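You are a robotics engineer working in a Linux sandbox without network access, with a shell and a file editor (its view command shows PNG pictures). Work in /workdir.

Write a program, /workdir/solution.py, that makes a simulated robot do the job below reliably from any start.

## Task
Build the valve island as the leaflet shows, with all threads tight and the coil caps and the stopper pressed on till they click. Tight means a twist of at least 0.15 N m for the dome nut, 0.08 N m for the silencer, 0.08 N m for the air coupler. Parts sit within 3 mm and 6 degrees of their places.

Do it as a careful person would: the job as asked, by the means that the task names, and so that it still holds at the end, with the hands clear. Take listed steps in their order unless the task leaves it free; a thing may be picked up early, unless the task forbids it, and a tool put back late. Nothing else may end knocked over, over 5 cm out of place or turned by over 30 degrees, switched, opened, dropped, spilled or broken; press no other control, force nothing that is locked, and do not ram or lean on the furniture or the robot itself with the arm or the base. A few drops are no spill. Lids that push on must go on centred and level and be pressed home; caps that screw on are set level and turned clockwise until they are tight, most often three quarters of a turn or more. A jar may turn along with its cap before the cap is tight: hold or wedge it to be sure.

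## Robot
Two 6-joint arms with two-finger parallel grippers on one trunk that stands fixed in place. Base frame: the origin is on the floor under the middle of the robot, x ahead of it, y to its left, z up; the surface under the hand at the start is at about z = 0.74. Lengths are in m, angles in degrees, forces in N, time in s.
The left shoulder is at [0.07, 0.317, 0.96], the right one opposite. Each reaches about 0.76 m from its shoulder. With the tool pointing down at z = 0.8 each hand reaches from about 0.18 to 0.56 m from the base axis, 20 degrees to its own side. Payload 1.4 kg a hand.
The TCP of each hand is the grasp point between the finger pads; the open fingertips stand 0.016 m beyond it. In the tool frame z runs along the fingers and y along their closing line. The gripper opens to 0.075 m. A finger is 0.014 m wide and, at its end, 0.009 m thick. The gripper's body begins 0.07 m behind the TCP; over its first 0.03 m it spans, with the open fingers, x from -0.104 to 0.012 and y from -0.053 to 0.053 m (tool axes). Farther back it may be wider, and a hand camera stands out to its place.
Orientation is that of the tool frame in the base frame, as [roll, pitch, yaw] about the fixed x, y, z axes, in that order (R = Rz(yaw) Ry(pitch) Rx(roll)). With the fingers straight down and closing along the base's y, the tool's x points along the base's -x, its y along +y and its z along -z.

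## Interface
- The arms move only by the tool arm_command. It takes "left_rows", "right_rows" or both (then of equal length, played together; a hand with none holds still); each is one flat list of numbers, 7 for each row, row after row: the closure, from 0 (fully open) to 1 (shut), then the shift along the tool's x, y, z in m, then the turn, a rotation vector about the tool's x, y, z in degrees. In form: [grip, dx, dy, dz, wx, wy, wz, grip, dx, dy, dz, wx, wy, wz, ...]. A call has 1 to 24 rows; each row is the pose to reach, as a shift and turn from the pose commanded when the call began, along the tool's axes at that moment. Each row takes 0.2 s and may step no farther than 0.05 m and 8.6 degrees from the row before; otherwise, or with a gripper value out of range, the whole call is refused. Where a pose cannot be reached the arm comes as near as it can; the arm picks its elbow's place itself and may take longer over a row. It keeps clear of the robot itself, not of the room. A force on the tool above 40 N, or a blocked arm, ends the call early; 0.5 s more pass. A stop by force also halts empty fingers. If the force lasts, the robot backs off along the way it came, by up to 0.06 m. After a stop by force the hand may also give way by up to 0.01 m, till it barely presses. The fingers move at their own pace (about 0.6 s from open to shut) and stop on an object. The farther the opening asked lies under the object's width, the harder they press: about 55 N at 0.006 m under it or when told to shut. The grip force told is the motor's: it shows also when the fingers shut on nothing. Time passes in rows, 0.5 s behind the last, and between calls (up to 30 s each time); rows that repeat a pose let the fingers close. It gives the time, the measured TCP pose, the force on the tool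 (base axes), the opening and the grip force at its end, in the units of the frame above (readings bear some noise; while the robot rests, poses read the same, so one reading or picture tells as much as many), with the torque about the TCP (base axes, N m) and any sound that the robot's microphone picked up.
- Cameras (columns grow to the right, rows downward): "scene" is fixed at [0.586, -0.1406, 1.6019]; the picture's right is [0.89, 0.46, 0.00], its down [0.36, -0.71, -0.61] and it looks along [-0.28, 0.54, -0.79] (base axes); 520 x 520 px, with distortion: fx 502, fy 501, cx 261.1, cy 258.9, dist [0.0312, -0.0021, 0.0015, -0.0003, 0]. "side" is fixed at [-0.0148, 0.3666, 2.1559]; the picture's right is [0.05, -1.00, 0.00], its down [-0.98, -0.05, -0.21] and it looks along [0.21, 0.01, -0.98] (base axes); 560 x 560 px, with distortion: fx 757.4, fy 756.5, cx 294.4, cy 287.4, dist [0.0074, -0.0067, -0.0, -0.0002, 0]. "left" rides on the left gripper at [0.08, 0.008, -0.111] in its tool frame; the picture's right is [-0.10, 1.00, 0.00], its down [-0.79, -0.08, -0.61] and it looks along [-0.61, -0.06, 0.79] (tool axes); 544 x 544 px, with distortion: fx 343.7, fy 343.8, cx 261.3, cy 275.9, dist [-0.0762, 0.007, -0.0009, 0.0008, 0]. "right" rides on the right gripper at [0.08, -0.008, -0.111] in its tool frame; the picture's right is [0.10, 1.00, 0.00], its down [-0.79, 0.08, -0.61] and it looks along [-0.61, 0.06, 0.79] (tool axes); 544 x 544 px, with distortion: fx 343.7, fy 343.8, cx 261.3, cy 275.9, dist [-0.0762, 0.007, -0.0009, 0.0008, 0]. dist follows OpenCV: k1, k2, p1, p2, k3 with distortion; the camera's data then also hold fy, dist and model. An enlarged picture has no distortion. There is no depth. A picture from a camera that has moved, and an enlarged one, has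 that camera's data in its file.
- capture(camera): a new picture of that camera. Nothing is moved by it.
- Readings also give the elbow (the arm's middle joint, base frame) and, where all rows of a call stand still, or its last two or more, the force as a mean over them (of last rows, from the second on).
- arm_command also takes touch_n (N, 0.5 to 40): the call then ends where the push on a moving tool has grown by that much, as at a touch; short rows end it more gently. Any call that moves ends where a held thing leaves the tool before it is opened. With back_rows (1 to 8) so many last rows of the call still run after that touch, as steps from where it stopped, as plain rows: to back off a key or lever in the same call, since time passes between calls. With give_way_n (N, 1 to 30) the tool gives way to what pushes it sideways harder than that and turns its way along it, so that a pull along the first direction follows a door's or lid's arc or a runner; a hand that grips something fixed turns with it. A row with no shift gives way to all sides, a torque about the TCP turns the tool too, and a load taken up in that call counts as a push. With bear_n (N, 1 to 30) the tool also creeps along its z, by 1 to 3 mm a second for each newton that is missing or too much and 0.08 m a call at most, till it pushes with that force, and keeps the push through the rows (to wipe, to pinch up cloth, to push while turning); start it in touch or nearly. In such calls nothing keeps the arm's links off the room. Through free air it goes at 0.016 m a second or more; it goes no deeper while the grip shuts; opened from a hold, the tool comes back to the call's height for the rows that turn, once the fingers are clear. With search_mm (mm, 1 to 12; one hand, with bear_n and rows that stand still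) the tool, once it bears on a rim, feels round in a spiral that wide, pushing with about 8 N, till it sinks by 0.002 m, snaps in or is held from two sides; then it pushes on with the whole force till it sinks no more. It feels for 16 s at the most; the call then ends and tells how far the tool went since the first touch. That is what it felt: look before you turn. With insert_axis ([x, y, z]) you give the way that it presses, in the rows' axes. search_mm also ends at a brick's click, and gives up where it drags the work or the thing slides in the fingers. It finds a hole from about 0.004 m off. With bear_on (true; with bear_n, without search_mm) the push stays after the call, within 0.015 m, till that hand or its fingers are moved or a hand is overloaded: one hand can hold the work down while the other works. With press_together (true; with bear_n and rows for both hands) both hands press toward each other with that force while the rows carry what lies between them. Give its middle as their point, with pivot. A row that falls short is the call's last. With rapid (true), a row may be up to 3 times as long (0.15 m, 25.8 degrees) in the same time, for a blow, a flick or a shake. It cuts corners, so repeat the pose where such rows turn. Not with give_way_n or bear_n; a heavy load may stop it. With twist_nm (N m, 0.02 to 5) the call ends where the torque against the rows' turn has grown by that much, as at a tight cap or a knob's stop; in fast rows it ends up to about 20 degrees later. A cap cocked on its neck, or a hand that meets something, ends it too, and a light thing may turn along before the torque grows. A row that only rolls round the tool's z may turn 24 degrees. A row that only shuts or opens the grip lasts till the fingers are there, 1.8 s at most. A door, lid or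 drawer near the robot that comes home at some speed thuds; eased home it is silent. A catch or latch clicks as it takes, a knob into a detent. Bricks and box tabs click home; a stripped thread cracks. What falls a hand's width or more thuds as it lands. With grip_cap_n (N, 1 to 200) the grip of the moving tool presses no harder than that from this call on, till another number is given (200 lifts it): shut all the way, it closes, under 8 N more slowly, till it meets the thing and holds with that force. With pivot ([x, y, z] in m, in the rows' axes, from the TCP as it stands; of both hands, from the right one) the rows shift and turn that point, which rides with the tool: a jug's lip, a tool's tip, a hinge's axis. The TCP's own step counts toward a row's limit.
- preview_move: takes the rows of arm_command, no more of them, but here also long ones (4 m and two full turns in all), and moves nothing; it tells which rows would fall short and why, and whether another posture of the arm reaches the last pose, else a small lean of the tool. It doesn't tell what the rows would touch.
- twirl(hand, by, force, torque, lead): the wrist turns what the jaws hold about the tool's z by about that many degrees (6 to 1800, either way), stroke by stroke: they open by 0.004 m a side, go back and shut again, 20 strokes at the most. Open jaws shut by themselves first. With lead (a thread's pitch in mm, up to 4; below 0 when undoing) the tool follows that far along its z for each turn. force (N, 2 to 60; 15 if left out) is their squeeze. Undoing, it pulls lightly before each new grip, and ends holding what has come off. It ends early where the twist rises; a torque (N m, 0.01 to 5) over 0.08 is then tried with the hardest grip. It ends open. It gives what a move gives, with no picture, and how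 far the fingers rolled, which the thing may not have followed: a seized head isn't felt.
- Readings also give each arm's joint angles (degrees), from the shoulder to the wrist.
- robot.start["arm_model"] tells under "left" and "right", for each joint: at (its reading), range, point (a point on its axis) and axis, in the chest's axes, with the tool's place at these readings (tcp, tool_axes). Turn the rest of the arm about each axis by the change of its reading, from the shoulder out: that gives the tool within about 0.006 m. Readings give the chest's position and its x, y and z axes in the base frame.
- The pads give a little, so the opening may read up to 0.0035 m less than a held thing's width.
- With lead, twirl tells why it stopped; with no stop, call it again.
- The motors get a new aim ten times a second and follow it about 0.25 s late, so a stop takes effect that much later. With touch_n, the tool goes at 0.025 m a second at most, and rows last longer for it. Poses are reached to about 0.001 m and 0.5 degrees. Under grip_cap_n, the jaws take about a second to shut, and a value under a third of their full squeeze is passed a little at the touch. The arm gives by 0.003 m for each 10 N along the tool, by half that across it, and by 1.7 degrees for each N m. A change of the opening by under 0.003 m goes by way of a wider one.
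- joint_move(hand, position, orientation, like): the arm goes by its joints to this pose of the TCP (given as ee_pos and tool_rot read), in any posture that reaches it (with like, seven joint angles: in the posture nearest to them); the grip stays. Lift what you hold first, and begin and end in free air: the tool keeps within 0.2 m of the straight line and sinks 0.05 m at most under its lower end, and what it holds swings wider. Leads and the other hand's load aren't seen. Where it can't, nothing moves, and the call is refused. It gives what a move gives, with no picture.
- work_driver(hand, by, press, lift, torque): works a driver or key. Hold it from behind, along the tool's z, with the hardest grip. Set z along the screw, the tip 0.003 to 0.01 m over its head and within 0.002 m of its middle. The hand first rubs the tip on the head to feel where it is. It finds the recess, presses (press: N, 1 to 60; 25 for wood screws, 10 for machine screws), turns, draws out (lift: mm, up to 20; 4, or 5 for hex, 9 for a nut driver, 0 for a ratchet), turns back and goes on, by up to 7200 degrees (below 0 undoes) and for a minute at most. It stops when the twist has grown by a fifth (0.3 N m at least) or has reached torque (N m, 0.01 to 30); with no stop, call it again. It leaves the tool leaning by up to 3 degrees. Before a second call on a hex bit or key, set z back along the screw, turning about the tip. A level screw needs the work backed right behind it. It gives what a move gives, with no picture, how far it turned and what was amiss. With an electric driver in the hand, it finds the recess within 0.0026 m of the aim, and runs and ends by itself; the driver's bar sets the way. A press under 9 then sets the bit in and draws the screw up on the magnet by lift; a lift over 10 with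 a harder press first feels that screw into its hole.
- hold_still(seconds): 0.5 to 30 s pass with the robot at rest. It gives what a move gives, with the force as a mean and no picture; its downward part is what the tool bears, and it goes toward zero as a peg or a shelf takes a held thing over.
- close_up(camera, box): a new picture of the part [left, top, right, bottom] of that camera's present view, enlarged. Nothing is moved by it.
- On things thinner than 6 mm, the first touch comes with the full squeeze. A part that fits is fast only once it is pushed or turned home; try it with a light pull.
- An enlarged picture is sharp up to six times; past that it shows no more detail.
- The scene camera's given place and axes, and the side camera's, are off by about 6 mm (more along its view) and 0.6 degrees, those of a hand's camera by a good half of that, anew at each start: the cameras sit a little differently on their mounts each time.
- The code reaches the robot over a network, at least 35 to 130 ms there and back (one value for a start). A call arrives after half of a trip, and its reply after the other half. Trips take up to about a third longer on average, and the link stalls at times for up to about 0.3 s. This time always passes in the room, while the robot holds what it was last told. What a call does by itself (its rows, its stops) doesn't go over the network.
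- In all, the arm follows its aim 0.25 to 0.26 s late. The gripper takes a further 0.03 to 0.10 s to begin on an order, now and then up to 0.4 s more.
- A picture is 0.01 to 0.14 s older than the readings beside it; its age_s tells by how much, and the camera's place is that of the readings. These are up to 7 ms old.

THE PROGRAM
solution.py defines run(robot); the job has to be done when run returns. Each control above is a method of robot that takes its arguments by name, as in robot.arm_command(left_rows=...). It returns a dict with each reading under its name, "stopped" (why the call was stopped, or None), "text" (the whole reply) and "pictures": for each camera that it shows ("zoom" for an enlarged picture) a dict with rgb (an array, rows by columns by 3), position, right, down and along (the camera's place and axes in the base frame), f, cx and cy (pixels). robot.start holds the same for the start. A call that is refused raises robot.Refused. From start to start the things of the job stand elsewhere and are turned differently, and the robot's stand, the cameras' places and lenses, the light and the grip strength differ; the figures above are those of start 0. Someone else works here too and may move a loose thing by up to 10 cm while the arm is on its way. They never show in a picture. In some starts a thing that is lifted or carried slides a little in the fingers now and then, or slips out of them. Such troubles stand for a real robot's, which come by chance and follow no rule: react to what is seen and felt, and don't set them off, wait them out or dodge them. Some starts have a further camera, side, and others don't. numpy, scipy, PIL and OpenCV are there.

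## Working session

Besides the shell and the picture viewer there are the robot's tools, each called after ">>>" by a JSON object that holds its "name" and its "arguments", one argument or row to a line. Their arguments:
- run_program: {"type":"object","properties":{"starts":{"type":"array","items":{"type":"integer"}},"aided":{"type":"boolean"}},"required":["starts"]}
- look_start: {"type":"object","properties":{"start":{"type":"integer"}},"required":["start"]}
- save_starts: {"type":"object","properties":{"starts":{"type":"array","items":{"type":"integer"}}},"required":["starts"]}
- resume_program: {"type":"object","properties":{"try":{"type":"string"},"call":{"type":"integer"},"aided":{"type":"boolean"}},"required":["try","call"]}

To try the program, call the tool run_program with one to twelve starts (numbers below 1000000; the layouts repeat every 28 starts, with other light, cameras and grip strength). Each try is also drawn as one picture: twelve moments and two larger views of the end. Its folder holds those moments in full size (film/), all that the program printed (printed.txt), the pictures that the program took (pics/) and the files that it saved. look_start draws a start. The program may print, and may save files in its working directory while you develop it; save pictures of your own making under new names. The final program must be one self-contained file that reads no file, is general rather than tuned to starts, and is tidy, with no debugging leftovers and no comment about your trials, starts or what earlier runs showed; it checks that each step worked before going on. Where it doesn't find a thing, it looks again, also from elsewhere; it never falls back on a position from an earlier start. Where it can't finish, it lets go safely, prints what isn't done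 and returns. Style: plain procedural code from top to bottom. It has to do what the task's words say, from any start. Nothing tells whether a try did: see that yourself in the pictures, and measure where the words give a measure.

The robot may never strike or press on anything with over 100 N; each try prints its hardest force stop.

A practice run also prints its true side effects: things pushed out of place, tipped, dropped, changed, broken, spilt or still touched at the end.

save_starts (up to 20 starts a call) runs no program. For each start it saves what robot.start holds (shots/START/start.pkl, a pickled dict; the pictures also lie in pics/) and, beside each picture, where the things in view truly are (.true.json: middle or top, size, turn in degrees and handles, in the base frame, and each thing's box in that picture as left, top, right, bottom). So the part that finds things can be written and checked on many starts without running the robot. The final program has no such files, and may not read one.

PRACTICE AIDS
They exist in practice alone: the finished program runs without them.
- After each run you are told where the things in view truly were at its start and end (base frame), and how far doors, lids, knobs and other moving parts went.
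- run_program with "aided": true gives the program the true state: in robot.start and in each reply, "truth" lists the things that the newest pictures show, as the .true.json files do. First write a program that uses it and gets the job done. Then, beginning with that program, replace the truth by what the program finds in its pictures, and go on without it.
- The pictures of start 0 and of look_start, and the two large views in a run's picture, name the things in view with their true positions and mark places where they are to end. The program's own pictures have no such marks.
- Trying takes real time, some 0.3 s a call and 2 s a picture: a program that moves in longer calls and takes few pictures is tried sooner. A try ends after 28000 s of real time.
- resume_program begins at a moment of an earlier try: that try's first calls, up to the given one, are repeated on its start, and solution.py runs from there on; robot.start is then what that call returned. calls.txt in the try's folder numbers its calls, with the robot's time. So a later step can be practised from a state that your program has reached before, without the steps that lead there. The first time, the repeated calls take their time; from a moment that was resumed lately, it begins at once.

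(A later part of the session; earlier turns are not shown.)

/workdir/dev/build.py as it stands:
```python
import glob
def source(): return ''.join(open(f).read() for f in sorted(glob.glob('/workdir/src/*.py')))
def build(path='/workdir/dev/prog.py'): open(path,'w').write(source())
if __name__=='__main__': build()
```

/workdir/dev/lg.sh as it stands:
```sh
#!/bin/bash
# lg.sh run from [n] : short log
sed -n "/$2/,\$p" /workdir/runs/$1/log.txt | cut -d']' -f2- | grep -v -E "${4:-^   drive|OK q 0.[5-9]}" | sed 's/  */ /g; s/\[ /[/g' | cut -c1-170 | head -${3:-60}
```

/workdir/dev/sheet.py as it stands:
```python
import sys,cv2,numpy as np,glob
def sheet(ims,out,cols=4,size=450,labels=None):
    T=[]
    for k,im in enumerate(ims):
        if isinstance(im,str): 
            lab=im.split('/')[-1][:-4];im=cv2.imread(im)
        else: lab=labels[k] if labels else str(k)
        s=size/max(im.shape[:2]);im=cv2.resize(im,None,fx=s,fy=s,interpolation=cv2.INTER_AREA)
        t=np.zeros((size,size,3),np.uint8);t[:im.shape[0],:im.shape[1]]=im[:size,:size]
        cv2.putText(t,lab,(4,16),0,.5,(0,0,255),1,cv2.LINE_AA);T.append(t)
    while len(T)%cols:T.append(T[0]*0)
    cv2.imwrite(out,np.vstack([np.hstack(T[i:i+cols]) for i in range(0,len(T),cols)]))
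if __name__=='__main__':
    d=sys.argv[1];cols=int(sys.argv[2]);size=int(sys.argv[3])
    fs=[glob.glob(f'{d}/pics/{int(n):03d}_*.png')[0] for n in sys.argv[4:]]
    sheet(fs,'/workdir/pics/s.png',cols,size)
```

>>> {"name": "run_program", "arguments": {
  "starts": [1,7,3,24]
}}

```text
start 1: the program ran to its end; ended at 275 s after 142 calls; force stops 0; side effects: none; picture: runs/025_start1/film.png
truly, at the start (base frame, m): valve manifold middle [0.463, -0.036, 0.776], turned -96.0 degrees; valve gasket middle [0.493, 0.27, 0.741], turned -92.0 degrees; air valve middle [0.38, 0.202, 0.764], turned 52.0 degrees; solenoid coil middle [0.397, -0.227, 0.753], turned 6.0 degrees; valve gasket middle [0.452, 0.368, 0.741], turned -45.0 degrees; air valve middle [0.571, 0.083, 0.764], turned 125.0 degrees; solenoid coil middle [0.61, -0.443, 0.753], turned -176.0 degrees; valve gasket middle [0.687, 0.209, 0.741], turned 58.0 degrees; air valve middle [0.567, 0.183, 0.764], turned 44.0 degrees; solenoid coil middle [0.572, -0.156, 0.753], turned -115.0 degrees; clamp bar middle [0.552, -0.296, 0.744], turned 57.0 degrees; coil cap middle [0.444, -0.339, 0.747], turned -103.0 degrees; coil cap middle [0.453, -0.262, 0.747], turned 71.0 degrees; coil cap middle [0.547, -0.22, 0.747], turned 31.0 degrees; dome nut middle [0.706, 0.123, 0.746], turned 134.0 degrees; dome nut middle [0.349, -0.059, 0.746], turned 23.0 degrees
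truly, at the end (base frame, m): valve manifold middle [0.463, -0.036, 0.776], turned -96.0 degrees; valve gasket middle [0.493, 0.27, 0.741], turned -92.0 degrees; air valve middle [0.38, 0.202, 0.764], turned 52.0 degrees; solenoid coil middle [0.397, -0.227, 0.753], turned 6.0 degrees; valve gasket middle [0.452, 0.368, 0.741], turned -45.0 degrees; air valve middle [0.571, 0.083, 0.764], turned 125.0 degrees; solenoid coil middle [0.61, -0.443, 0.753], turned -176.0 degrees; valve gasket middle [0.687, 0.209, 0.741], turned 58.0 degrees; air valve middle [0.567, 0.183, 0.764], turned 44.0 degrees; solenoid coil middle [0.572, -0.156, 0.753], turned -115.0 degrees; clamp bar middle [0.552, -0.296, 0.744], turned 57.0 degrees; coil cap middle [0.444, -0.339, 0.747], turned -103.0 degrees; coil cap middle [0.453, -0.262, 0.747], turned 71.0 degrees; coil cap middle [0.547, -0.22, 0.747], turned 31.0 degrees; dome nut middle [0.706, 0.123, 0.746], turned 134.0 degrees; dome nut middle [0.349, -0.059, 0.746], turned 23.0 degrees

start 7: the program ran to its end; ended at 92 s after 139 calls; force stops 0; side effects: none; picture: runs/025_start7/film.png
truly, at the start (base frame, m): valve manifold middle [0.356, 0.414, 0.776], turned -87.0 degrees; valve gasket middle [0.619, 0.52, 0.741], turned -146.0 degrees; air valve middle [0.494, 0.656, 0.764], turned 130.0 degrees; solenoid coil middle [0.269, 0.465, 0.753], turned 76.0 degrees; valve gasket middle [0.535, 0.431, 0.741], turned 5.0 degrees; air valve middle [0.269, 0.559, 0.764], turned 4.0 degrees; solenoid coil middle [0.405, 0.067, 0.753], turned -159.0 degrees; valve gasket middle [0.54, 0.755, 0.741], turned 144.0 degrees; air valve middle [0.529, 0.57, 0.764], turned 135.0 degrees; solenoid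 coil middle [0.268, 0.308, 0.753], turned -16.0 degrees; clamp bar middle [0.475, 0.41, 0.758], turned -90.0 degrees; coil cap middle [0.268, 0.015, 0.747], turned -43.0 degrees; coil cap middle [0.358, 0.093, 0.747], turned 87.0 degrees; coil cap middle [0.486, 0.291, 0.747], turned -110.0 degrees; dome nut middle [0.275, 0.097, 0.746], turned -51.0 degrees; dome nut middle [0.515, 0.501, 0.746], turned 156.0 degrees
truly, at the end (base frame, m): valve manifold middle [0.356, 0.414, 0.776], turned -87.0 degrees; valve gasket middle [0.619, 0.52, 0.741], turned -146.0 degrees; air valve middle [0.494, 0.656, 0.764], turned 130.0 degrees; solenoid coil middle [0.269, 0.465, 0.753], turned 76.0 degrees; valve gasket middle [0.535, 0.431, 0.741], turned 5.0 degrees; air valve middle [0.269, 0.559, 0.764], turned 4.0 degrees; solenoid coil middle [0.405, 0.067, 0.753], turned -159.0 degrees; valve gasket middle [0.54, 0.755, 0.741], turned 144.0 degrees; air valve middle [0.529, 0.57, 0.764], turned 135.0 degrees; solenoid coil middle [0.268, 0.308, 0.753], turned -16.0 degrees; clamp bar middle [0.475, 0.41, 0.758], turned -90.0 degrees; coil cap middle [0.268, 0.015, 0.747], turned -43.0 degrees; coil cap middle [0.358, 0.093, 0.747], turned 87.0 degrees; coil cap middle [0.486, 0.291, 0.747], turned -110.0 degrees; dome nut middle [0.275, 0.097, 0.746], turned -51.0 degrees; dome nut middle [0.515, 0.501, 0.746], turned 156.0 degrees
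coupler: no grasp is open on a coupler
coupler: no grasp is open on a coupler
coupler: no grasp is open on a coupler
coupler: no grasp is open on a coupler
coupler: no grasp is open on a coupler
coupler: no grasp is open on a coupler
coupler: no grasp is open on a coupler
coupler: no grasp is open on a coupler
coupler: no grasp is open on a coupler
coupler: no grasp is open on a coupler
coupler: no grasp is open on a coupler
Traceback (most recent call last):
  File "/workdir/dev/rig.py", line 67, in run
    try:f(Proxy(robot))
        ~^^^^^^^^^^^^^^
  File "/workdir/dev/exp11.py", line 16, in run
    for s in todo:finish_seat(cell,s)
                  ~~~~~~~~~~~^^^^^^^^
  File "/workdir/runs/025_start7/prog_used.py", line 2428, in finish_seat
    raise RuntimeError(f"the {seat.kind} could not be fitted")
RuntimeError: the coupler could not be fitted

start 3: the program ran to its end; ended at 367 s after 259 calls; force stops 0; side effects: none; picture: runs/025_start3/film.png
truly, at the start (base frame, m): valve manifold middle [0.408, -0.215, 0.776], turned -87.0 degrees; valve gasket middle [0.529, 0.102, 0.741], turned 167.0 degrees; air valve middle [0.644, -0.005, 0.764], turned -13.0 degrees; solenoid coil middle [0.679, -0.466, 0.753], turned -142.0 degrees; valve gasket middle [0.443, 0.244, 0.741], turned 92.0 degrees; air valve middle [0.505, -0.014, 0.764], turned -134.0 degrees; solenoid coil middle [0.552, -0.299, 0.753], turned 178.0 degrees; valve gasket middle [0.329, -0.207, 0.741], turned 5.0 degrees; air valve middle [0.607, 0.105, 0.764], turned -151.0 degrees; solenoid coil middle [0.493, -0.42, 0.753], turned 123.0 degrees; clamp bar middle [0.673, -0.171, 0.744], turned 100.0 degrees; coil cap middle [0.675, -0.351, 0.747], turned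 144.0 degrees; coil cap middle [0.402, -0.613, 0.747], turned -177.0 degrees; coil cap middle [0.379, -0.395, 0.747], turned 96.0 degrees; dome nut middle [0.32, -0.374, 0.746], turned 60.0 degrees; dome nut middle [0.374, -0.049, 0.746], turned 59.0 degrees
truly, at the end (base frame, m): valve manifold middle [0.408, -0.216, 0.776], turned -87.0 degrees; valve gasket middle [0.529, 0.102, 0.741], turned 167.0 degrees; air valve middle [0.644, -0.005, 0.764], turned -13.0 degrees; solenoid coil middle [0.679, -0.466, 0.753], turned -142.0 degrees; valve gasket middle [0.443, 0.244, 0.741], turned 92.0 degrees; air valve middle [0.406, -0.171, 0.791], turned -87.0 degrees; solenoid coil middle [0.436, -0.17, 0.792], turned -88.0 degrees; valve gasket middle [0.393, -0.171, 0.765], turned 93.0 degrees; air valve middle [0.607, 0.105, 0.764], turned -151.0 degrees; solenoid coil middle [0.493, -0.42, 0.753], turned 123.0 degrees; clamp bar middle [0.673, -0.171, 0.744], turned 100.0 degrees; coil cap middle [0.675, -0.351, 0.747], turned 144.0 degrees; coil cap middle [0.43, -0.17, 0.812], turned -117.0 degrees; coil cap middle [0.392, -0.431, 0.747], turned 99.0 degrees; dome nut middle [0.32, -0.374, 0.746], turned 60.0 degrees; dome nut middle [0.374, -0.049, 0.746], turned 59.0 degrees
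gasket: the fingers missed the gasket
gasket: the fingers missed the gasket
gasket: the fingers missed the gasket
gasket: the fingers missed the gasket
gasket: the fingers missed the gasket
cap: the fingers missed the cap
cap: the fingers missed the cap

start 24: the program ran to its end; ended at 629 s after 439 calls; force stops 0; side effects: none; picture: runs/025_start24/film.png
truly, at the start (base frame, m): valve manifold middle [0.361, 0.357, 0.776], turned -89.0 degrees; valve gasket middle [0.38, 0.531, 0.741], turned 81.0 degrees; air valve middle [0.483, 0.692, 0.764], turned 18.0 degrees; solenoid coil middle [0.259, 0.499, 0.753], turned 61.0 degrees; valve gasket middle [0.462, 0.484, 0.741], turned -73.0 degrees; air valve middle [0.493, 0.574, 0.764], turned 39.0 degrees; solenoid coil middle [0.443, 0.092, 0.753], turned 119.0 degrees; valve gasket middle [0.354, 0.742, 0.741], turned -104.0 degrees; air valve middle [0.654, 0.415, 0.764], turned 162.0 degrees; solenoid coil middle [0.41, 0.169, 0.753], turned -164.0 degrees; clamp bar middle [0.329, 0.633, 0.75], turned 7.0 degrees; coil cap middle [0.28, 0.211, 0.747], turned -160.0 degrees; coil cap middle [0.467, 0.012, 0.747], turned 76.0 degrees; coil cap middle [0.289, 0.029, 0.747], turned 169.0 degrees; dome nut middle [0.508, 0.184, 0.746], turned -71.0 degrees; dome nut middle [0.303, 0.167, 0.746], turned 45.0 degrees
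truly, at the end (base frame, m): valve manifold middle [0.36, 0.357, 0.776], turned -89.0 degrees; valve gasket middle [0.349, 0.311, 0.765], turned 91.0 degrees; air valve middle [0.361, 0.357, 0.791], turned -89.0 degrees; solenoid coil middle [0.259, 0.499, 0.753], turned 61.0 degrees; valve gasket middle [0.347, 0.402, 0.765], turned -89.0 degrees; air valve middle [0.36, 0.402, 0.791], turned -89.0 degrees; solenoid coil middle [0.443, 0.092, 0.753], turned 119.0 degrees; valve gasket middle [0.348, 0.356, 0.765], turned -89.0 degrees; air valve middle [0.362, 0.311, 0.791], turned -89.0 degrees; solenoid coil middle [0.41, 0.169, 0.753], turned -164.0 degrees; clamp bar middle [0.348, 0.356, 0.801], turned 91.0 degrees; coil cap middle [0.28, 0.211, 0.747], turned -160.0 degrees; coil cap middle [0.467, 0.012, 0.747], turned 76.0 degrees; coil cap middle [0.289, 0.029, 0.747], turned 169.0 degrees; dome nut middle [0.514, 0.338, 0.746], turned -155.0 degrees; dome nut middle [0.298, 0.534, 0.746], turned 125.0 degrees
nut: stopped in row 9 (left hand): the held thing left the tool; the commanded pose is now the measured one
nut: the fingers missed the nut
nut: the fingers missed the nut
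nut: the fingers missed the nut
nut: the fingers missed the nut
nut: the fingers missed the nut
nut: the fingers missed the nut
nut: the fingers missed the nut
nut: the fingers missed the nut
nut: the fingers missed the nut
nut: the fingers missed the nut
nut: the fingers missed the nut
Traceback (most recent call last):
  File "/workdir/dev/rig.py", line 67, in run
    try:f(Proxy(robot))
        ~^^^^^^^^^^^^^^
  File "/workdir/dev/exp11.py", line 16, in run
    for s in todo:finish_seat(cell,s)
                  ~~~~~~~~~~~^^^^^^^^
  File "/workdir/runs/025_start24/prog_used.py", line 2428, in finish_seat
    raise RuntimeError(f"the {seat.kind} could not be fitted")
RuntimeError: the nut could not be fitted
```

```bash
cd /workdir; for s in 1 7; do echo == $s; dev/lg.sh 025_start$s STOCK 70; done
```

```text
== 1
 STOCK 1 None gone [] new 23 missing {}
 WORK silencer [118. -22.]
 plan silencer right cost 1.9 site [0. 0. 11.] tilt 0 silencer [365. -151. -0.] up [0. 0. 1.]
 shut silencer from 37.8 to 15.6 (17.0) site in tool [0.75 1.3 13.59]
 seat off [-1.12 0.87 26.24] [-0.8 2.4 0.16] F [-0.2 0. 0.7] M [-0.01 0.04 0.03] w 15.6
 seat off [-0.99 0.78 15.72] [-0.34 1.29 0.15] F [0.3 0.4 0.9] M [0.05 0.03 0.04] w 15.6
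 seat off [-0.08 0.96 3.18] [0.58 0.03 -0.41] F [1.4 0.5 5. ] M [0.03 0.05 0.03] w 15.6
 ENTERED silencer tries 1 off [-0.03 0.43 3.61] [0.24 0.04 -0.46] F [1.4 0.5 5. ] M [0.03 0.05 0.03] w 15.6
 turned 70 total 70 False off [1.1 -0.17 2.77] [0.29 -0.41] F [1.5 0.1 1.2] M [-0.01 0.04 -0.01] w 15.6
 stroke right angle 180 tilt 15 manifold [-0.41 7.23 0.19]
 shut silencer from 38.9 to 14.3 (14.6) site in tool [0.7 -1.13 9.85]
 turned 180 total 250 False off [-0.79 -2.35 -1.57] [-0.09 -0.57] F [-0.9 -1.5 1.4] M [0.02 -0.02 0.05] w 14.3
 stroke right angle 180 tilt 15 manifold [-0.38 7.01 0.28]
 shut silencer from 38.3 to 14.3 (14.6) site in tool [-0.24 0.21 10.57]
 turned 180 total 430 False off [0.2 -1.5 -1.12] [-0.32 0.78] F [-2.3 -2.3 1.7] M [0. -0.11 0. ] w 14.3
 stroke right angle 180 tilt 15 manifold [-0.73 6.69 0.33]
 shut silencer from 38.0 to 14.1 (14.6) site in tool [0.63 1.1 11.18]
 turned 180 total 610 False off [-0.96 -2.89 -1.64] [-0.19 -0.94] F [-2. -1.2 3. ] M [-0.01 -0.07 0.02] w 14.1
 stroke right angle 180 tilt 15 manifold [-0.47 7.08 0.3 ]
 shut silencer from 38.2 to 14.4 (14.6) site in tool [1.35 1.18 10.79]
 turned 180 total 790 False off [-0.27 -2.93 -1.54] [-0.2 -0.86] F [-1.1 -1.1 1. ] M [-0.02 0.01 0. ] w 14.4
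 stroke right angle 180 tilt 15 manifold [-0.38 7.05 0.32]
 shut silencer from 38.1 to 13.8 (14.6) site in tool [0.4 2.3 11.95]
 turned 180 total 970 False off [-0.61 -1.35 -1.13] [0.16 -0.54] F [-0.4 -1.3 2.5] M [0.02 -0.01 0.05] w 13.8
 stroke right angle 180 tilt 15 manifold [-0.39 6.91 0.29]
 shut silencer from 38.5 to 13.4 (14.6) site in tool [4.96 1.15 19.94]
 STOP arm_command stopped in row 19 (right hand): the torque grew by the amount asked; the commanded pose is now the measured one
 turned 118 total 1088 True off [-0.45 -0.37 -1.06] [0.16 0.09] F [-0.7 0.2 -0.3] M [0.04 0.01 -0.1 ] w 13.5
 more 20 q6 -34.7 M [-0.02 -0.08 0.01] F [-0.26 0.35 -3.15] w 13.4
 more 20 q6 -35.6 M [-0.01 -0.07 0.13] F [0.59 0.27 -1.85] w 13.5
 more 20 q6 -37.5 M [0.01 -0.03 0.14] F [0.22 0.08 -2.65] w 13.5
 more 20 q6 -39.1 M [-0.01 -0.02 0.1 ] F [0.12 0.29 -2.8 ] w 13.5
 more 20 q6 -41.4 M [-0.06 -0.05 0.05] F [0.82 0.86 -2.59] w 13.5
 more 20 q6 -43.1 M [-0.07 -0.02 0.11] F [0.78 0.84 -2.01] w 13.4
 more 20 q6 -44.8 M [-0.12 0. 0.05] F [1.58 1.12 -2.27] w 13.5
 more 20 q6 -46.9 M [-0.11 0.06 0.08] F [2.62 0.88 -2.22] w 13.5
 more 20 q6 -48.3 M [-0.17 0.07 0.08] F [1.51 1.47 -2.27] w 13.5
 more 20 q6 -50.1 M [-0.17 0.05 0.11] F [2.58 1.56 -2.04] w 14.0
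 more 55 q6 -51.8 M [-0.43 0.24 0.16] F [3.08 2.34 -1.91] w 13.7
 more 55 q6 -53.5 M [-0.56 0.27 0.16] F [3.26 2.36 -1.36] w 13.7
 more 55 q6 -55.3 M [-0.63 0.35 0.16] F [3.62 2.9 -2. ] w 13.6
 more 55 q6 -57.3 M [-0.69 0.39 0.17] F [3.61 3.13 -1.39] w 13.6
 more 55 q6 -58.9 M [-0.74 0.38 0.17] F [3.87 2.99 -1.76] w 13.7
 more 55 q6 -61.0 M [-0.76 0.43 0.21] F [3.27 3.02 -1.69] w 13.8
 more 55 q6 -62.6 M [-0.72 0.39 0.23] F [3.98 2.88 -2.19] w 13.3
 more 55 q6 -64.2 M [-0.63 0.34 0.26] F [2.79 3.04 -1.12] w 13.1
 more 55 q6 -66.6 M [-0.62 0.39 0.2 ] F [2.84 3.31 -1.8 ] w 13.5
 more 55 q6 -68.6 M [-0.6 0.44 0.22] F [3.33 3.65 -1.46] w 13.5
 back q6 -67.4 M [-0.36 0.39 -0.04]
 CHECK silencer [0.12 0.47 0.1 ] [0.32 -0.05 -2.21] manifold [0.68 7.5 0.09]
 end
== 7
 STOCK 1 None gone [] new 22 missing {}
 WORK coupler [-118. -22.]
 plan coupler left cost 0.7 site [0. 0. 31.] tilt 0 coupler [385. 204. -0.] up [0. 0. 1.]
 measure 10 coupler FAIL q 0.03 sup 3 strain -1.0 moved [0. 0. 0.] [0. 0. 0.]
 STOCK 2 left gone [] new ['gasket [651. 98. 0.] up [-0. 0. 1.]'] missing {'gasket': -1, 'coupler': 1}
 WORK coupler [-118. -22.]
 STOCK 3 None gone ['gasket [651. 98. 0.] up [-0. 0. 1.]'] new ['long rest [476. 404. 0.] up [-0. -0. 1.]', 'coupler [279. 227. 11.] up [-0. 1. -0.]', 'bar [480. 397. 8.]
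 no plan 
 MISHAP RuntimeError('no grasp is open on a coupler') in []
 STOCK 4 None gone [] new ['silencer [430. 214. 0.] up [0. 0. 1.]'] missing {'bar': -1}
 WORK coupler [-118. -22.]
 no plan 
 MISHAP RuntimeError('no grasp is open on a coupler') in []
 STOCK 5 None gone [] new ['silencer [430. 214. 0.] up [0. 0. 1.]'] missing {'bar': -1}
 WORK coupler [-118. -22.]
 no plan 
 MISHAP RuntimeError('no grasp is open on a coupler') in []
 STOCK 6 None gone [] new ['silencer [430. 214. 0.] up [0. 0. 1.]'] missing {'bar': -1}
 WORK coupler [-118. -22.]
 no plan 
 MISHAP RuntimeError('no grasp is open on a coupler') in []
 STOCK 7 None gone [] new ['silencer [430. 214. 0.] up [0. 0. 1.]'] missing {'bar': -1}
 WORK coupler [-118. -22.]
 no plan 
 MISHAP RuntimeError('no grasp is open on a coupler') in []
 STOCK 8 None gone [] new ['silencer [430. 214. 0.] up [0. 0. 1.]'] missing {'bar': -1}
 WORK coupler [-118. -22.]
 no plan 
 MISHAP RuntimeError('no grasp is open on a coupler') in []
 STOCK 9 None gone [] new ['silencer [430. 214. 0.] up [0. 0. 1.]'] missing {'bar': -1}
 WORK coupler [-118. -22.]
 no plan 
 MISHAP RuntimeError('no grasp is open on a coupler') in []
 STOCK 10 None gone [] new ['silencer [430. 214. 0.] up [0. 0. 1.]'] missing {'bar': -1}
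 WORK coupler [-118. -22.]
 no plan 
 MISHAP RuntimeError('no grasp is open on a coupler') in []
 STOCK 11 None gone [] new ['silencer [430. 214. 0.] up [0. 0. 1.]'] missing {'bar': -1}
 WORK coupler [-118. -22.]
 no plan 
 MISHAP RuntimeError('no grasp is open on a coupler') in []
 STOCK 12 None gone [] new ['silencer [430. 214. 0.] up [0. 0. 1.]'] missing {'bar': -1}
 WORK coupler [-118. -22.]
 no plan 
 MISHAP RuntimeError('no grasp is open on a coupler') in []
 STOCK 13 None gone [] new ['silencer [430. 214. 0.] up [0. 0. 1.]'] missing {'bar': -1}
 WORK coupler [-118. -22.]
 no plan 
 MISHAP RuntimeError('no grasp is open on a coupler') in []
 STOCK 14 None gone [] new ['silencer [430. 214. 0.] up [0. 0. 1.]'] missing {'bar': -1}
 Traceback (most recent call last):
 File "/workdir/dev/rig.py", line 67, in run
 try:f(Proxy(robot))
 ~^^^^^^^^^^^^^^
 File "/workdir/dev/exp11.py", line 16, in run
 for s in todo:finish_seat(cell,s)
 ~~~~~~~~~~~^^^^^^^^
 File "/workdir/runs/025_start7/prog_used.py", line 2428, in finish_seat
 raise RuntimeError(f"the {seat.kind} could not be fitted")
RuntimeError: the coupler could not be fitted

 end
```

```bash
cd /workdir; echo == 3; dev/lg.sh 025_start3 STOCK 75 '^   drive|OK q 0.[5-9]|  seat|STOCK'; echo == 24; dev/lg.sh 025_start24 STOCK 64 '^   drive|OK q 0.[5-9]|  seat|STOCK'; cat dev/sh.py; grep -n "def " dev/util.py
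```

```text
== 3
 WORK gasket [-46. -12.]
 plan gasket right cost 4.2 site [0. 0. 1.5] tilt 0 gasket [335. -201. -0.] up [0. -0. 1.]
 shut gasket from 60.1 to 0.0 (48.0) site in tool [-2.09 -0.12 20.33]
 MISHAP RuntimeError('the fingers missed the gasket') in ['take', 'shut_on']
 WORK gasket [-46. -12.]
 plan gasket right cost 4.2 site [0. 0. 1.5] tilt 0 gasket [335. -201. -0.] up [0. -0. 1.]
 shut gasket from 59.6 to 29.9 (48.0) site in tool [-1.05 1.56 20.07]
 MISHAP RuntimeError('the fingers missed the gasket') in ['take', 'shut_on']
 WORK gasket [-46. -12.]
 plan gasket right cost 4.2 site [0. 0. 1.5] tilt 0 gasket [335. -201. -0.] up [0. -0. 1.]
 shut gasket from 59.7 to 0.0 (48.0) site in tool [5.44 -0.4 24.55]
 MISHAP RuntimeError('the fingers missed the gasket') in ['take', 'shut_on']
 WORK gasket [-46. -12.]
 plan gasket right cost 4.7 site [0. 0. 1.5] tilt 0 gasket [334. -196. -0.] up [0. -0. 1.]
 shut gasket from 57.0 to 0.2 (48.0) site in tool [1.34 0.39 20.04]
 MISHAP RuntimeError('the fingers missed the gasket') in ['take', 'shut_on']
 WORK gasket [-46. -12.]
 plan gasket right cost 4.7 site [0. 0. 1.5] tilt 0 gasket [334. -196. -0.] up [0. -0. 1.]
 shut gasket from 56.8 to 0.0 (48.0) site in tool [-1.68 0.14 20.24]
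 MISHAP RuntimeError('the fingers missed the gasket') in ['take', 'shut_on']
 WORK gasket [-46. -12.]
 plan gasket right cost 4.7 site [0. 0. 1.5] tilt 0 gasket [334. -196. -0.] up [0. -0. 1.]
 shut gasket from 56.8 to 47.9 (48.0) site in tool [3.06 -0.97 14.62]
 ENTERED gasket tries 1 off [0.17 -0.41 5.05] [0.43 0.28 0.05] F [-0.5 -0.8 0.1] M [-0.01 0.04 0. ] w 47.2
 CHECK gasket [-0.1 -0.58 -0.1 ] [0.18 0.16 -0.02] manifold [1.65 4.42 2.37]
 WORK valve [-46. -12.]
 plan valve right cost 2.7 site [0. 3. 21.] tilt 35 valve [497. 4. -0.] up [-0. 0. 1.]
 shut valve from 45.8 to 21.7 (22.0) site in tool [-1.03 1.29 9.62]
 ENTERED valve tries 1 off [0.08 0.54 5.76] [-0.3 0.31 0.21] F [0.5 -0.8 -0.1] M [0.04 0.03 0.05] w 21.7
 CHECK valve [0.21 0.7 -0.23] [0.45 0.08 -0.1 ] manifold [3.63 4.51 1.87]
 WORK coil [-46. 25.]
 plan coil right cost 1.9 site [0. 0. 18.] tilt 0 coil [559. -282. -0.] up [-0. 0. 1.]
 shut coil from 33.7 to 21.1 (22.0) site in tool [0.73 -0.73 8.28]
 ENTERED coil tries 2 off [0.24 0.75 31.22] [-0.19 -0.1 0.21] F [0.4 -0.3 0.4] M [-0.01 0.02 -0.02] w 21.1
 CHECK coil [0.07 0.94 -1.09] [-0.04 0.39 -0.65] manifold [2.64 5.13 2.38]
 WORK cap [-46. 25.]
 plan cap right cost 1.9 site [0. 0. 7.] tilt 0 cap [389. -387. -0.] up [-0. 0. 1.]
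 STOP arm_command stopped in row 1 (right hand): the held thing left the tool; the commanded pose is now the measured one
 shut cap from 39.3 to 0.1 (18.0) site in tool [4.45 7.98 18. ]
 MISHAP RuntimeError('the fingers missed the cap') in ['take', 'shut_on']
 WORK cap [-46. 25.]
 plan cap right cost 2.2 site [0. 0. 7.] tilt 0 cap [390. -401. -0.] up [0. 0. 1.]
 shut cap from 42.2 to 0.1 (18.0) site in tool [1.25 11.98 18.01]
 MISHAP RuntimeError('the fingers missed the cap') in ['take', 'shut_on']
 WORK cap [-46. 25.]
 plan cap right cost 2.3 site [0. 0. 7.] tilt 12 cap [416. -604. -0.] up [0. 0. 1.]
 shut cap from 42.1 to 17.0 (18.0) site in tool [2.93 -0.29 13.35]
 ENTERED cap tries 2 off [0.2 0.55 5.4 ] [-0.03 -0.63 0.08] F [-0.8 1.3 0.6] M [0.01 0. 0.02] w 17.0
 HEARD snap
 CHECK cap [0.18 0.38 0.13] [-0.33 -0.54 -0.02] manifold [3.79 5.56 2.16]
 end
== 24
 WORK gasket [-46. -12.]
 plan gasket left cost 4.1 site [0. 0. 1.5] tilt 0 gasket [444. 493. -0.] up [0. 0. 1.]
 shut gasket from 71.6 to 47.3 (48.0) site in tool [0.47 1.87 14.95]
 ENTERED gasket tries 1 off [0.06 0.42 6.96] [-0.03 0.32 0.11] F [-0.8 -0.4 1.1] M [0.03 0.03 0.02] w 47.3
 CHECK gasket [0.23 -0.34 -0.12] [0.19 0.22 -0.15] manifold [-0.37 -1.15 1.06]
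 WORK gasket [0. -12.]
 plan gasket left cost 5.2 site [0. 0. 1.5] tilt 12 gasket [331. 749. -0.] up [-0. -0. 1.]
 shut gasket from 71.3 to 47.7 (48.0) site in tool [-0.43 -0.57 15.95]
 ENTERED gasket tries 1 off [-0.08 -0.47 5.66] [0.19 0.11 -0.24] F [0.4 -0.3 -0.2] M [0.02 -0.02 0.04] w 47.7
 CHECK gasket [0.17 -0.47 0.09] [0.21 0.01 -0.29] manifold [-0.54 -0.5 1.19]
 WORK gasket [46. -12.]
 plan gasket left cost 5.4 site [0. 0. 1.5] tilt 0 gasket [361. 538. -0.] up [-0. 0. 1.]
 shut gasket from 35.5 to 22.9 (24.0) site in tool [-0.23 -0.39 13.83]
 ENTERED gasket tries 1 off [-0.15 -0.39 5.15] [0.25 -0.06 -0.09] F [0.4 0.3 0.6] M [0.02 0.02 0. ] w 22.7
 CHECK gasket [-0.82 0.14 0.43] [-0.04 -0.25 -0.09] manifold [2.02 -0.94 0.94]
 WORK valve [-46. -12.]
 plan valve left cost 2.1 site [0. 3. 21.] tilt 0 valve [482. 574. 0.] up [0. -0. 1.]
 shut valve from 46.0 to 20.9 (22.0) site in tool [-0.66 1.98 8.9 ]
 ENTERED valve tries 1 off [0.12 0.31 1.04] [0.28 0.15 0. ] F [-0.2 -0.5 -0.1] M [0.01 0. 0. ] w 20.9
 CHECK valve [0.25 0.42 -0.16] [0.12 0.1 -0.2 ] manifold [0.48 -1.13 1.01]
 WORK valve [0. -12.]
 plan valve left cost 6.4 site [0. 3. 21.] tilt 44 relay valve [466. 689. 0.] up [0. -0. 1.]
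 shut valve from 46.1 to 21.2 (22.0) site in tool [1.45 1.61 13.31]
 WORK valve [0. -12.]
 plan valve left cost 0.7 site [0. 3. 21.] tilt 12 valve [457. 520. 0.] up [0. 0. 1.]
 shut valve from 45.9 to 21.1 (22.0) site in tool [-0.28 0.39 10.08]
 ENTERED valve tries 1 off [0.05 -0.13 2.22] [0.29 0.06 0.15] F [0.6 0. -0.5] M [0.02 -0.01 0.01] w 21.1
 CHECK valve [-0.21 0.26 -0.18] [0.2 -0.08 -0.21] manifold [2.3 -1.01 0.94]
 WORK valve [46. -12.]
 plan valve left cost 9.1 site [0. 37. 40.] tilt 35 relay valve [642. 441. -0.] up [-0. 0. 1.]
 shut valve from 32.8 to 7.9 (8.7) site in tool [2.38 0.45 12.45]
 WORK valve [46. -12.]
 plan valve left cost 1.6 site [0. 3. 21.] tilt 0 valve [455. 519. 0.] up [0. 0. 1.]
 shut valve from 45.9 to 21.4 (22.0) site in tool [-0.13 0.51 6.83]
 measure 84 work FAIL q 0.45 sup 350 strain -1.0 moved [0. 0. 0.] [0. 0. 0.]
 ENTERED valve tries 1 off [-0.35 0.09 3.67] [0.1 -0.19 0.07] F [0.5 0.1 -0.1] M [0.02 0.03 -0.02] w 21.4
 CHECK valve [-0.72 0.29 0.07] [0.06 -0.24 -0.09] manifold [2.11 -1.2 1.07]
 WORK bar [0. -12.]
 plan bar left cost 9.2 site [-50. 0. 4.] tilt 0 relay bar [306. 645. 0.] up [-0. -0. 1.]
 shut bar from 40.3 to 15.2 (16.0) site in tool [0.64 -0.61 14.17]
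 WORK bar [0. -12.]
 plan bar left cost 2.8 site [0. 0. 4.] tilt 0 bar [249. 751. 0.] up [0. 0. 1.]
 shut bar from 40.1 to 15.2 (16.0) site in tool [0.24 -0.7 14.99]
 ENTERED bar tries 1 off [0.36 -0.6 8.17] [0.16 0.48 -0.17] F [-0.1 -1.6 -1.6] M [0.02 0.05 0.06] w 15.2
 CHECK bar [-0.41 -0.88 -0.76] [-0.33 0.05 -0.23] manifold [0.28 -0.16 0.96]
 WORK nut [-80. -12.]
 plan nut left cost 1.6 site [0. 0. 5.5] tilt 0 nut [497. 195. -0.] up [-0. -0. 1.]
 shut nut from 34.4 to 12.6 (10.0) site in tool [-1.48 0.28 11.91]
 STOP arm_command stopped in row 9 (left hand): the held thing left the tool; the commanded pose is now the measured one
 MISHAP RuntimeError('stopped in row 9 (left hand): the held thing left the tool; the commanded pose is now the measured one') in ['enter', 'arrive', 'travel', 'drive']
 WORK nut [-80. -12.]
 plan nut left cost 1.8 site [0. 0. 5.5] tilt 0 nut [291. 172. 0.] up [-0. -0. 1.]
 shut nut from 31.3 to 9.2 (10.0) site in tool [1.02 -1.06 14.67]
 ENTERED nut tries 1 off [-0.11 0.41 2.62] [0.12 -0.19 0.02] F [-0.2 -0.5 0.6] M [0. 0. 0.04] w 9.2
 turned 120 total 120 False off [-2.55 0.06 1.99] [-0.54 -0.03] F [1.5 1.4 1.6] M [-0.03 0.01 0.01] w 9.2
 stroke left angle 170 tilt 0 manifold [0.82 -2. 1.14]
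 shut nut from 34.3 to 5.5 (10.0) site in tool [-1.43 -1.87 12.27]
 MISHAP RuntimeError('the fingers missed the nut') in ['screw_in', 'grip_seated', 'shut_on']
 WORK nut [-80. -12.]
 stroke left angle 170 tilt 0 manifold [0.46 -2.61 0.98]
 shut nut from 34.2 to 5.1 (10.0) site in tool [0.12 2.01 15.01]
 MISHAP RuntimeError('the fingers missed the nut') in ['screw_in', 'grip_seated', 'shut_on']
 WORK nut [-80. -12.]
 stroke left angle 170 tilt 0 manifold [0.31 -2.82 0.97]
import sys,glob;sys.path.insert(0,'/workdir/dev')
from sheet import sheet
d=sys.argv[1];cols=int(sys.argv[2]);size=int(sys.argv[3]);ns=[]
for a in sys.argv[4:]:
    ns+=list(range(int(a.split('-')[0]),int(a.split('-')[-1])+1))
sheet([f for n in ns for f in glob.glob(f'/workdir/runs/{d}/m/{n:03d}_*.jpg')],'/workdir/pics/s.png',cols,size)
8:def tthing(t):
10:def truth(k):
16:def overlay(v,things,k=1,text=True):
23:def show_edges(v,e,k=1):
28:def unpack(u):
30:def mload(run,n):
32:def fit_image(v,fit,k=1):
37:def pfile(f):
39:def mosaic(run):
49:def drives(run):
55:def replies(run):
```

```bash
cd /workdir; dev/lg.sh 025_start3 'WORK gasket' 24 XXX; echo; dev/lg.sh 025_start3 'WORK cap' 26 XXX; echo; dev/lg.sh 025_start24 'nut \[291' 36 XXX
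```

```text
 WORK gasket [-46. -12.]
 plan gasket right cost 4.2 site [0. 0. 1.5] tilt 0 gasket [335. -201. -0.] up [0. -0. 1.]
 drive right 23 err [1.11 -2.41 2.29] dq [-0.33 -0.61 0.2 -0. -0.22 0.48] F [-0.4 -0.2 1.5] Mz 0.01 w 60.2 z 53.3 
 measure 19 gasket OK q 0.85 sup 155 strain 0.3 moved [-0.58 1.82 -0.06] [0.12 -0.07 0.26]
 drive right 6 err [-4.78 -1.37 -1.72] dq [-0.09 -0.05 0.82 -0.19 0.18 -0.08] F [0.1 -0.6 -0.3] Mz 0.00 w 60.2 z 26.2 T
 measure 20 gasket OK q 0.78 sup 299 strain 0.5 moved [-0.51 0.15 -0.14] [0.03 0.09 -0.04]
 drive right 5 err [-1.95 -0.19 8.96] dq [-0.09 -1.39 -0.26 2.11 0.34 0.12] F [-0.8 -2.4 7.1] Mz -0.05 w 60.1 z 21.8 
 shut gasket from 60.1 to 0.0 (48.0) site in tool [-2.09 -0.12 20.33]
 MISHAP RuntimeError('the fingers missed the gasket') in ['take', 'shut_on']
 drive right 4 err [5.06 1.94 2.29] dq [0.19 0.19 -1.11 0.4 -0.25 0.04] F [1. 0.3 -1.7] Mz 0.04 w 10.2 z 58.4 
 drive right 14 err [0.9 2.61 2.35] dq [-0.4 -0.7 0.1 0.4 0.8 -0.1] F [0.4 -1.3 -1.2] Mz -0.05 w 10.2 z 271.1 
 STOCK 2 None gone [] new ['gasket [335. -201. -0.] up [0. -0. 1.]'] missing {'valve': 1, 'nut': -2, 'coupler': 1}
 WORK gasket [-46. -12.]
 plan gasket right cost 4.2 site [0. 0. 1.5] tilt 0 gasket [335. -201. -0.] up [0. -0. 1.]
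 drive right 20 err [0.83 1.29 2.44] dq [0.32 -0.43 -0.11 0.21 -0.25 -0.16] F [0.1 -0.4 1.5] Mz 0.04 w 59.9 z 53.4 
 measure 21 gasket OK q 0.85 sup 155 strain 0.3 moved [-0.09 1.72 0.06] [0.12 -0.07 0.16]
 drive right 6 err [-1.04 0.12 -0.57] dq [0.11 -0.01 0.21 -0.14 -0.04 0.02] F [0. -0.3 0.7] Mz 0.05 w 59.9 z 27.4 T
 measure 22 gasket OK q 0.79 sup 308 strain 1.1 moved [-0.35 0.45 -0.12] [0.07 0.03 0.01]
 drive right 5 err [-0.89 -1.81 8.6 ] dq [-0.52 -1.53 0.01 1.61 0.5 0.41] F [-1.3 -2.1 11.4] Mz -0.03 w 59.6 z 21.5 
 shut gasket from 59.6 to 29.9 (48.0) site in tool [-1.05 1.56 20.07]
 MISHAP RuntimeError('the fingers missed the gasket') in ['take', 'shut_on']
 drive right 4 err [-3.06 -0.89 -0.38] dq [-0.01 -0.18 0.5 0.06 0.05 0.04] F [-0.5 -0.1 -1.7] Mz -0.02 w 39.9 z 55.9 
 drive right 14 err [-1.16 -2.31 -5.1 ] dq [-0.3 0.4 0.8 -1.2 0.1 -0.1] F [0.9 -0.1 -2. ] Mz -0.01 w 39.9 z 263.6 
 STOCK 3 None gone [] new ['gasket [335. -201. -0.] up [0. -0. 1.]', 'nut [656. 65. -0.] up [0. 0. 1.]'] missing {'valve': 1, 'nut': -3, 'coupler': 1}

 WORK cap [-46. 25.]
 plan cap right cost 1.9 site [0. 0. 7.] tilt 0 cap [389. -387. -0.] up [-0. 0. 1.]
 drive right 15 err [0.02 0.34 0.54] dq [-0.08 0.07 -0.24 0.34 0.28 0.04] F [-1.2 -0.6 0.7] Mz 0.02 w 39.0 z 53.8 
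 measure 69 cap OK q 0.84 sup 93 strain 1.7 moved [-1.18 2.36 -0.32] [-0.05 -0.02 -0.04]
 drive right 6 err [0.28 0.09 0.98] dq [-0.02 -0.07 -0.16 0.27 0.15 0.17] F [0.4 -0.3 -0.2] Mz 0.03 w 39.0 z 31.3 
 measure 70 cap OK q 0.80 sup 214 strain 1.3 moved [0.16 0.12 -0.28] [-0.04 -0.04 0. ]
 drive right 5 err [3.95 -6.34 6.93] dq [-0.32 -1.01 -0.33 0.11 -1.12 0.22] F [-0.1 -1.6 5. ] Mz -0.03 w 39.3 z 25.3 
 drive right 6 err [4.72 -6.45 6.59] dq [-0.26 -1. -0.28 -0.16 -1.26 0.08] F [-1.1 -0.9 6.6] Mz -0.05 w 39.3 z 25.2 
 drive right 6 err [4.36 -6.35 6.64] dq [-0.26 -1. -0.28 -0.08 -1.26 0.07] F [-2.1 -2.5 5.3] Mz -0.07 w 39.3 z 25.1 
 STOP arm_command stopped in row 1 (right hand): the held thing left the tool; the commanded pose is now the measured one
 shut cap from 39.3 to 0.1 (18.0) site in tool [4.45 7.98 18. ]
 MISHAP RuntimeError('the fingers missed the cap') in ['take', 'shut_on']
 drive right 4 err [9. -5.61 17.72] dq [0.09 -1.79 -1.9 1.59 -1.38 -0.05] F [-0.3 0.4 -0.7] Mz 0.00 w 10.0 z 82.1 
 drive right 13 err [0.78 2.47 -0.97] dq [-1.3 -1.6 1.7 -1.2 2.5 1.4] F [-0.3 -0.6 1. ] Mz 0.01 w 10.0 z 268.7 T
 STOCK 7 None gone [] new ['silencer [433. -439. -0.] up [-0. 0. 1.]', 'cap [390. -401. -0.] up [0. 0. 1.]', 'nut [330. -368. -0.] up [0. -0. 1.]', 'nut [430. -404. 7.] u
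 WORK cap [-46. 25.]
 plan cap right cost 2.2 site [0. 0. 7.] tilt 0 cap [390. -401. -0.] up [0. 0. 1.]
 drive right 23 err [-5. -11.72 -0.92] dq [-0.63 -0.9 2.06 -2.2 -2.97 0.49] F [-0.3 0.2 1. ] Mz 0.02 w 42.1 z 52.3 T
 measure 71 cap OK q 0.85 sup 95 strain 1.9 moved [-1.59 3.45 -0.36] [-0.02 -0.04 -0.03]
 drive right 6 err [0.85 -3.01 0.91] dq [0.06 0.04 -0.18 -0.09 -1.1 -0.16] F [-0.1 -0.3 0.4] Mz 0.01 w 42.1 z 31.2 T
 measure 72 cap OK q 0.79 sup 223 strain 6.3 moved [1.01 -1.12 -0.05] [-0.11 -0.07 0.09]
 drive right 5 err [7.86 -8.84 7.07] dq [-0.18 -0.61 -0.9 -0.33 -2.07 -0.12] F [-0.3 -1. 3.6] Mz -0.03 w 42.2 z 25.5 
 drive right 7 err [6.63 -8.67 7.49] dq [-0.1 -0.58 -0.97 0.07 -2.28 -0.18] F [-1.3 -0.6 5.4] Mz -0.07 w 42.2 z 26.0 
 drive right 7 err [6.89 -8.17 6.89] dq [0. -0.48 -0.97 -0.01 -2.28 -0.08] F [-0.2 -1.1 3. ] Mz -0.11 w 42.2 z 25.4 
 shut cap from 42.2 to 0.1 (18.0) site in tool [1.25 11.98 18.01]
 MISHAP RuntimeError('the fingers missed the cap') in ['take', 'shut_on']

 plan nut left cost 1.8 site [0. 0. 5.5] tilt 0 nut [291. 172. 0.] up [-0. -0. 1.]
 drive left 26 err [1.14 1.82 2.52] dq [0.76 -0.5 -0.07 0.45 -0.77 -0.87] F [-0.6 -0.5 0. ] Mz -0.01 w 31.3 z 56.9 T
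 measure 111 nut OK q 0.81 sup 94 strain 1.8 moved [1.35 -3.82 0.1 ] [-0.06 -0.13 -0.42]
 drive left 6 err [-3.39 -1.65 -1.06] dq [-0.74 -0.07 0.49 -0.31 0.07 -0.23] F [-0.4 0.9 1.2] Mz -0.04 w 31.3 z 30.5 T
 measure 112 nut OK q 0.80 sup 164 strain 7.4 moved [0.51 -1.24 0.22] [-0.07 -0.11 -0.06]
 drive left 5 err [4.57 -2.36 0.77] dq [0.1 0.65 -1.41 0.78 -0.04 -0.18] F [-0.7 0.5 0.4] Mz 0.01 w 31.3 z 20.3 T
 drive left 4 err [2.61 -2.3 0.68] dq [-0.08 0.58 -1.22 0.88 -0.06 -0.06] F [2.4 -0.3 -1. ] Mz 0.00 w 31.3 z 20.3 
 drive left 4 err [1.38 -0.14 0.66] dq [0.1 0.18 -0.52 0.48 0.04 -0.05] F [0.5 -0.6 -1. ] Mz -0.01 w 31.3 z 20.2 
 shut nut from 31.3 to 9.2 (10.0) site in tool [1.02 -1.06 14.67]
 drive left 4 err [3.9 -1.63 9.76] dq [0.15 -0.72 -1.78 2.42 -0. -0.04] F [0.3 -1.2 -1.2] Mz -0.02 w 9.2 z 69.4 
 measure 113 nut OK q 0.62 sup 77 strain 3.5 moved [1.47 -0.3 0.53] [-0.04 -0.11 0.02]
 drive left 23 err [-7.11 -2.33 -11.9 ] dq [0.39 -0.02 3.09 -2.78 -0.32 -0.47] F [-0.1 -0.5 0.4] Mz 0.01 w 9.2 z 106.7 T
 measure 114 work OK q 0.80 sup 547 strain 4.0 moved [-0.68 -1.32 -0.83] [-0.01 0.23 0.17]
 measure 115 work OK q 0.72 sup 594 strain 3.7 moved [-0.02 -0.01 0. ] [0.02 0.09 0.13]
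 measure 116 nut OK q 0.62 sup 87 strain 0.2 moved [-0.03 -0.03 0.13] [-0.03 -0.16 0.03]
 seat off [1.82 -5.48 18. ] [-0.97 1.49 -0.25] F [-0.1 -0.5 0.4] M [0.02 0.04 0.01] w 9.2
 drive left 3 err [1.23 1.53 0. ] dq [0.12 0.26 -0.39 -0. -0.06 -0.3 ] F [-1.5 -0.8 0.4] Mz 0.04 w 9.2 z 105.2 
 measure 117 work OK q 0.73 sup 616 strain 2.8 moved [-0.2 0.35 0.11] [0.06 0.08 -0.1 ]
 measure 118 nut OK q 0.58 sup 85 strain 0.1 moved [-0.05 -0.01 0.14] [0. -0.18 0.01]
 seat off [-1.85 0.98 16.03] [-0.24 0.96 -0.03] F [-1.5 -0.8 0.4] M [0.05 0.02 0.04] w 9.2
 drive left 5 err [0.4 0.91 0.78] dq [0.15 0.02 -0.24 0.14 -0.15 -0.28] F [-0.2 -0.5 0.6] Mz 0.04 w 9.2 z 90.7 
 measure 119 work OK q 0.73 sup 646 strain 3.4 moved [-0.9 -0.5 -0.32] [-0.03 0.1 -0.04]
 measure 120 nut OK q 0.61 sup 93 strain 0.1 moved [-0.07 -0.01 0.11] [-0.01 -0.17 0.02]
 seat off [-0.45 0.7 2.02] [0.25 -0.04 -0.02] F [-0.2 -0.5 0.6] M [0. 0. 0.04] w 9.2
 ENTERED nut tries 1 off [-0.11 0.41 2.62] [0.12 -0.19 0.02] F [-0.2 -0.5 0.6] M [0. 0. 0.04] w 9.2
 drive left 19 {'twist_nm': 0.1} err [-1.06 1.36 -0.96] dq [0.23 0.14 0.08 -0.09 0.11 -0.12] F [1.5 1.4 1.6] Mz 0.01 w 9.2 z 90.3 
 turned 120 total 120 False off [-2.55 0.06 1.99] [-0.54 -0.03] F [1.5 1.4 1.6] M [-0.03 0.01 0.01] w 9.2
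 drive left 4 err [0.41 0.76 -0.96] dq [0.21 0.29 -0.18 -0.03 -0.2 -0.06] F [0.6 0.5 -1.3] Mz -0.01 w 26.3 z 114.4 
 stroke left angle 170 tilt 0 manifold [0.82 -2. 1.14]
 drive left 32 err [-0.19 0.64 1.26] dq [0.21 -0.03 -0.27 0.37 -0.17 -0.24] F [-0.9 0.2 0.5] Mz 0.00 w 34.3 z 103.3 
 measure 121 work OK q 0.84 sup 312 strain 3.1 moved [-1.5 0.42 0.07] [0.17 0.21 -0.16]
 drive left 6 err [-0.85 -2.26 -1.86] dq [-0.19 0.18 0.27 -0.07 -0.09 0.1 ] F [-0.9 -0.1 0.8] Mz 0.00 w 34.3 z 82.8 T
 shut nut from 34.3 to 5.5 (10.0) site in tool [-1.43 -1.87 12.27]
 MISHAP RuntimeError('the fingers missed the nut') in ['screw_in', 'grip_seated', 'shut_on']
 drive left 4 err [0.67 -0.7 0.89] dq [-0.12 -0.08 -0.1 0.14 -0.11 0.04] F [0.2 0.6 -0.3] Mz 0.02 w 15.5 z 118.4 
 drive left 9 err [-2.48 -3.84 2.76] dq [0.5 -0.7 0. 0.7 0.2 -0.1] F [0. -0.2 -1.2] Mz 0.01 w 15.5 z 267.9 
```

```bash
cd /workdir; python dev/sh.py 025_start24 3 480 113 116 118 120 121 122; cp pics/s.png pics/a.png;  python dev/sh.py 025_start3 3 480 19 20 22 69 70 71; cp pics/s.png pics/b.png; ls runs/025_start3/pics | wc -l
```

```text
280
```

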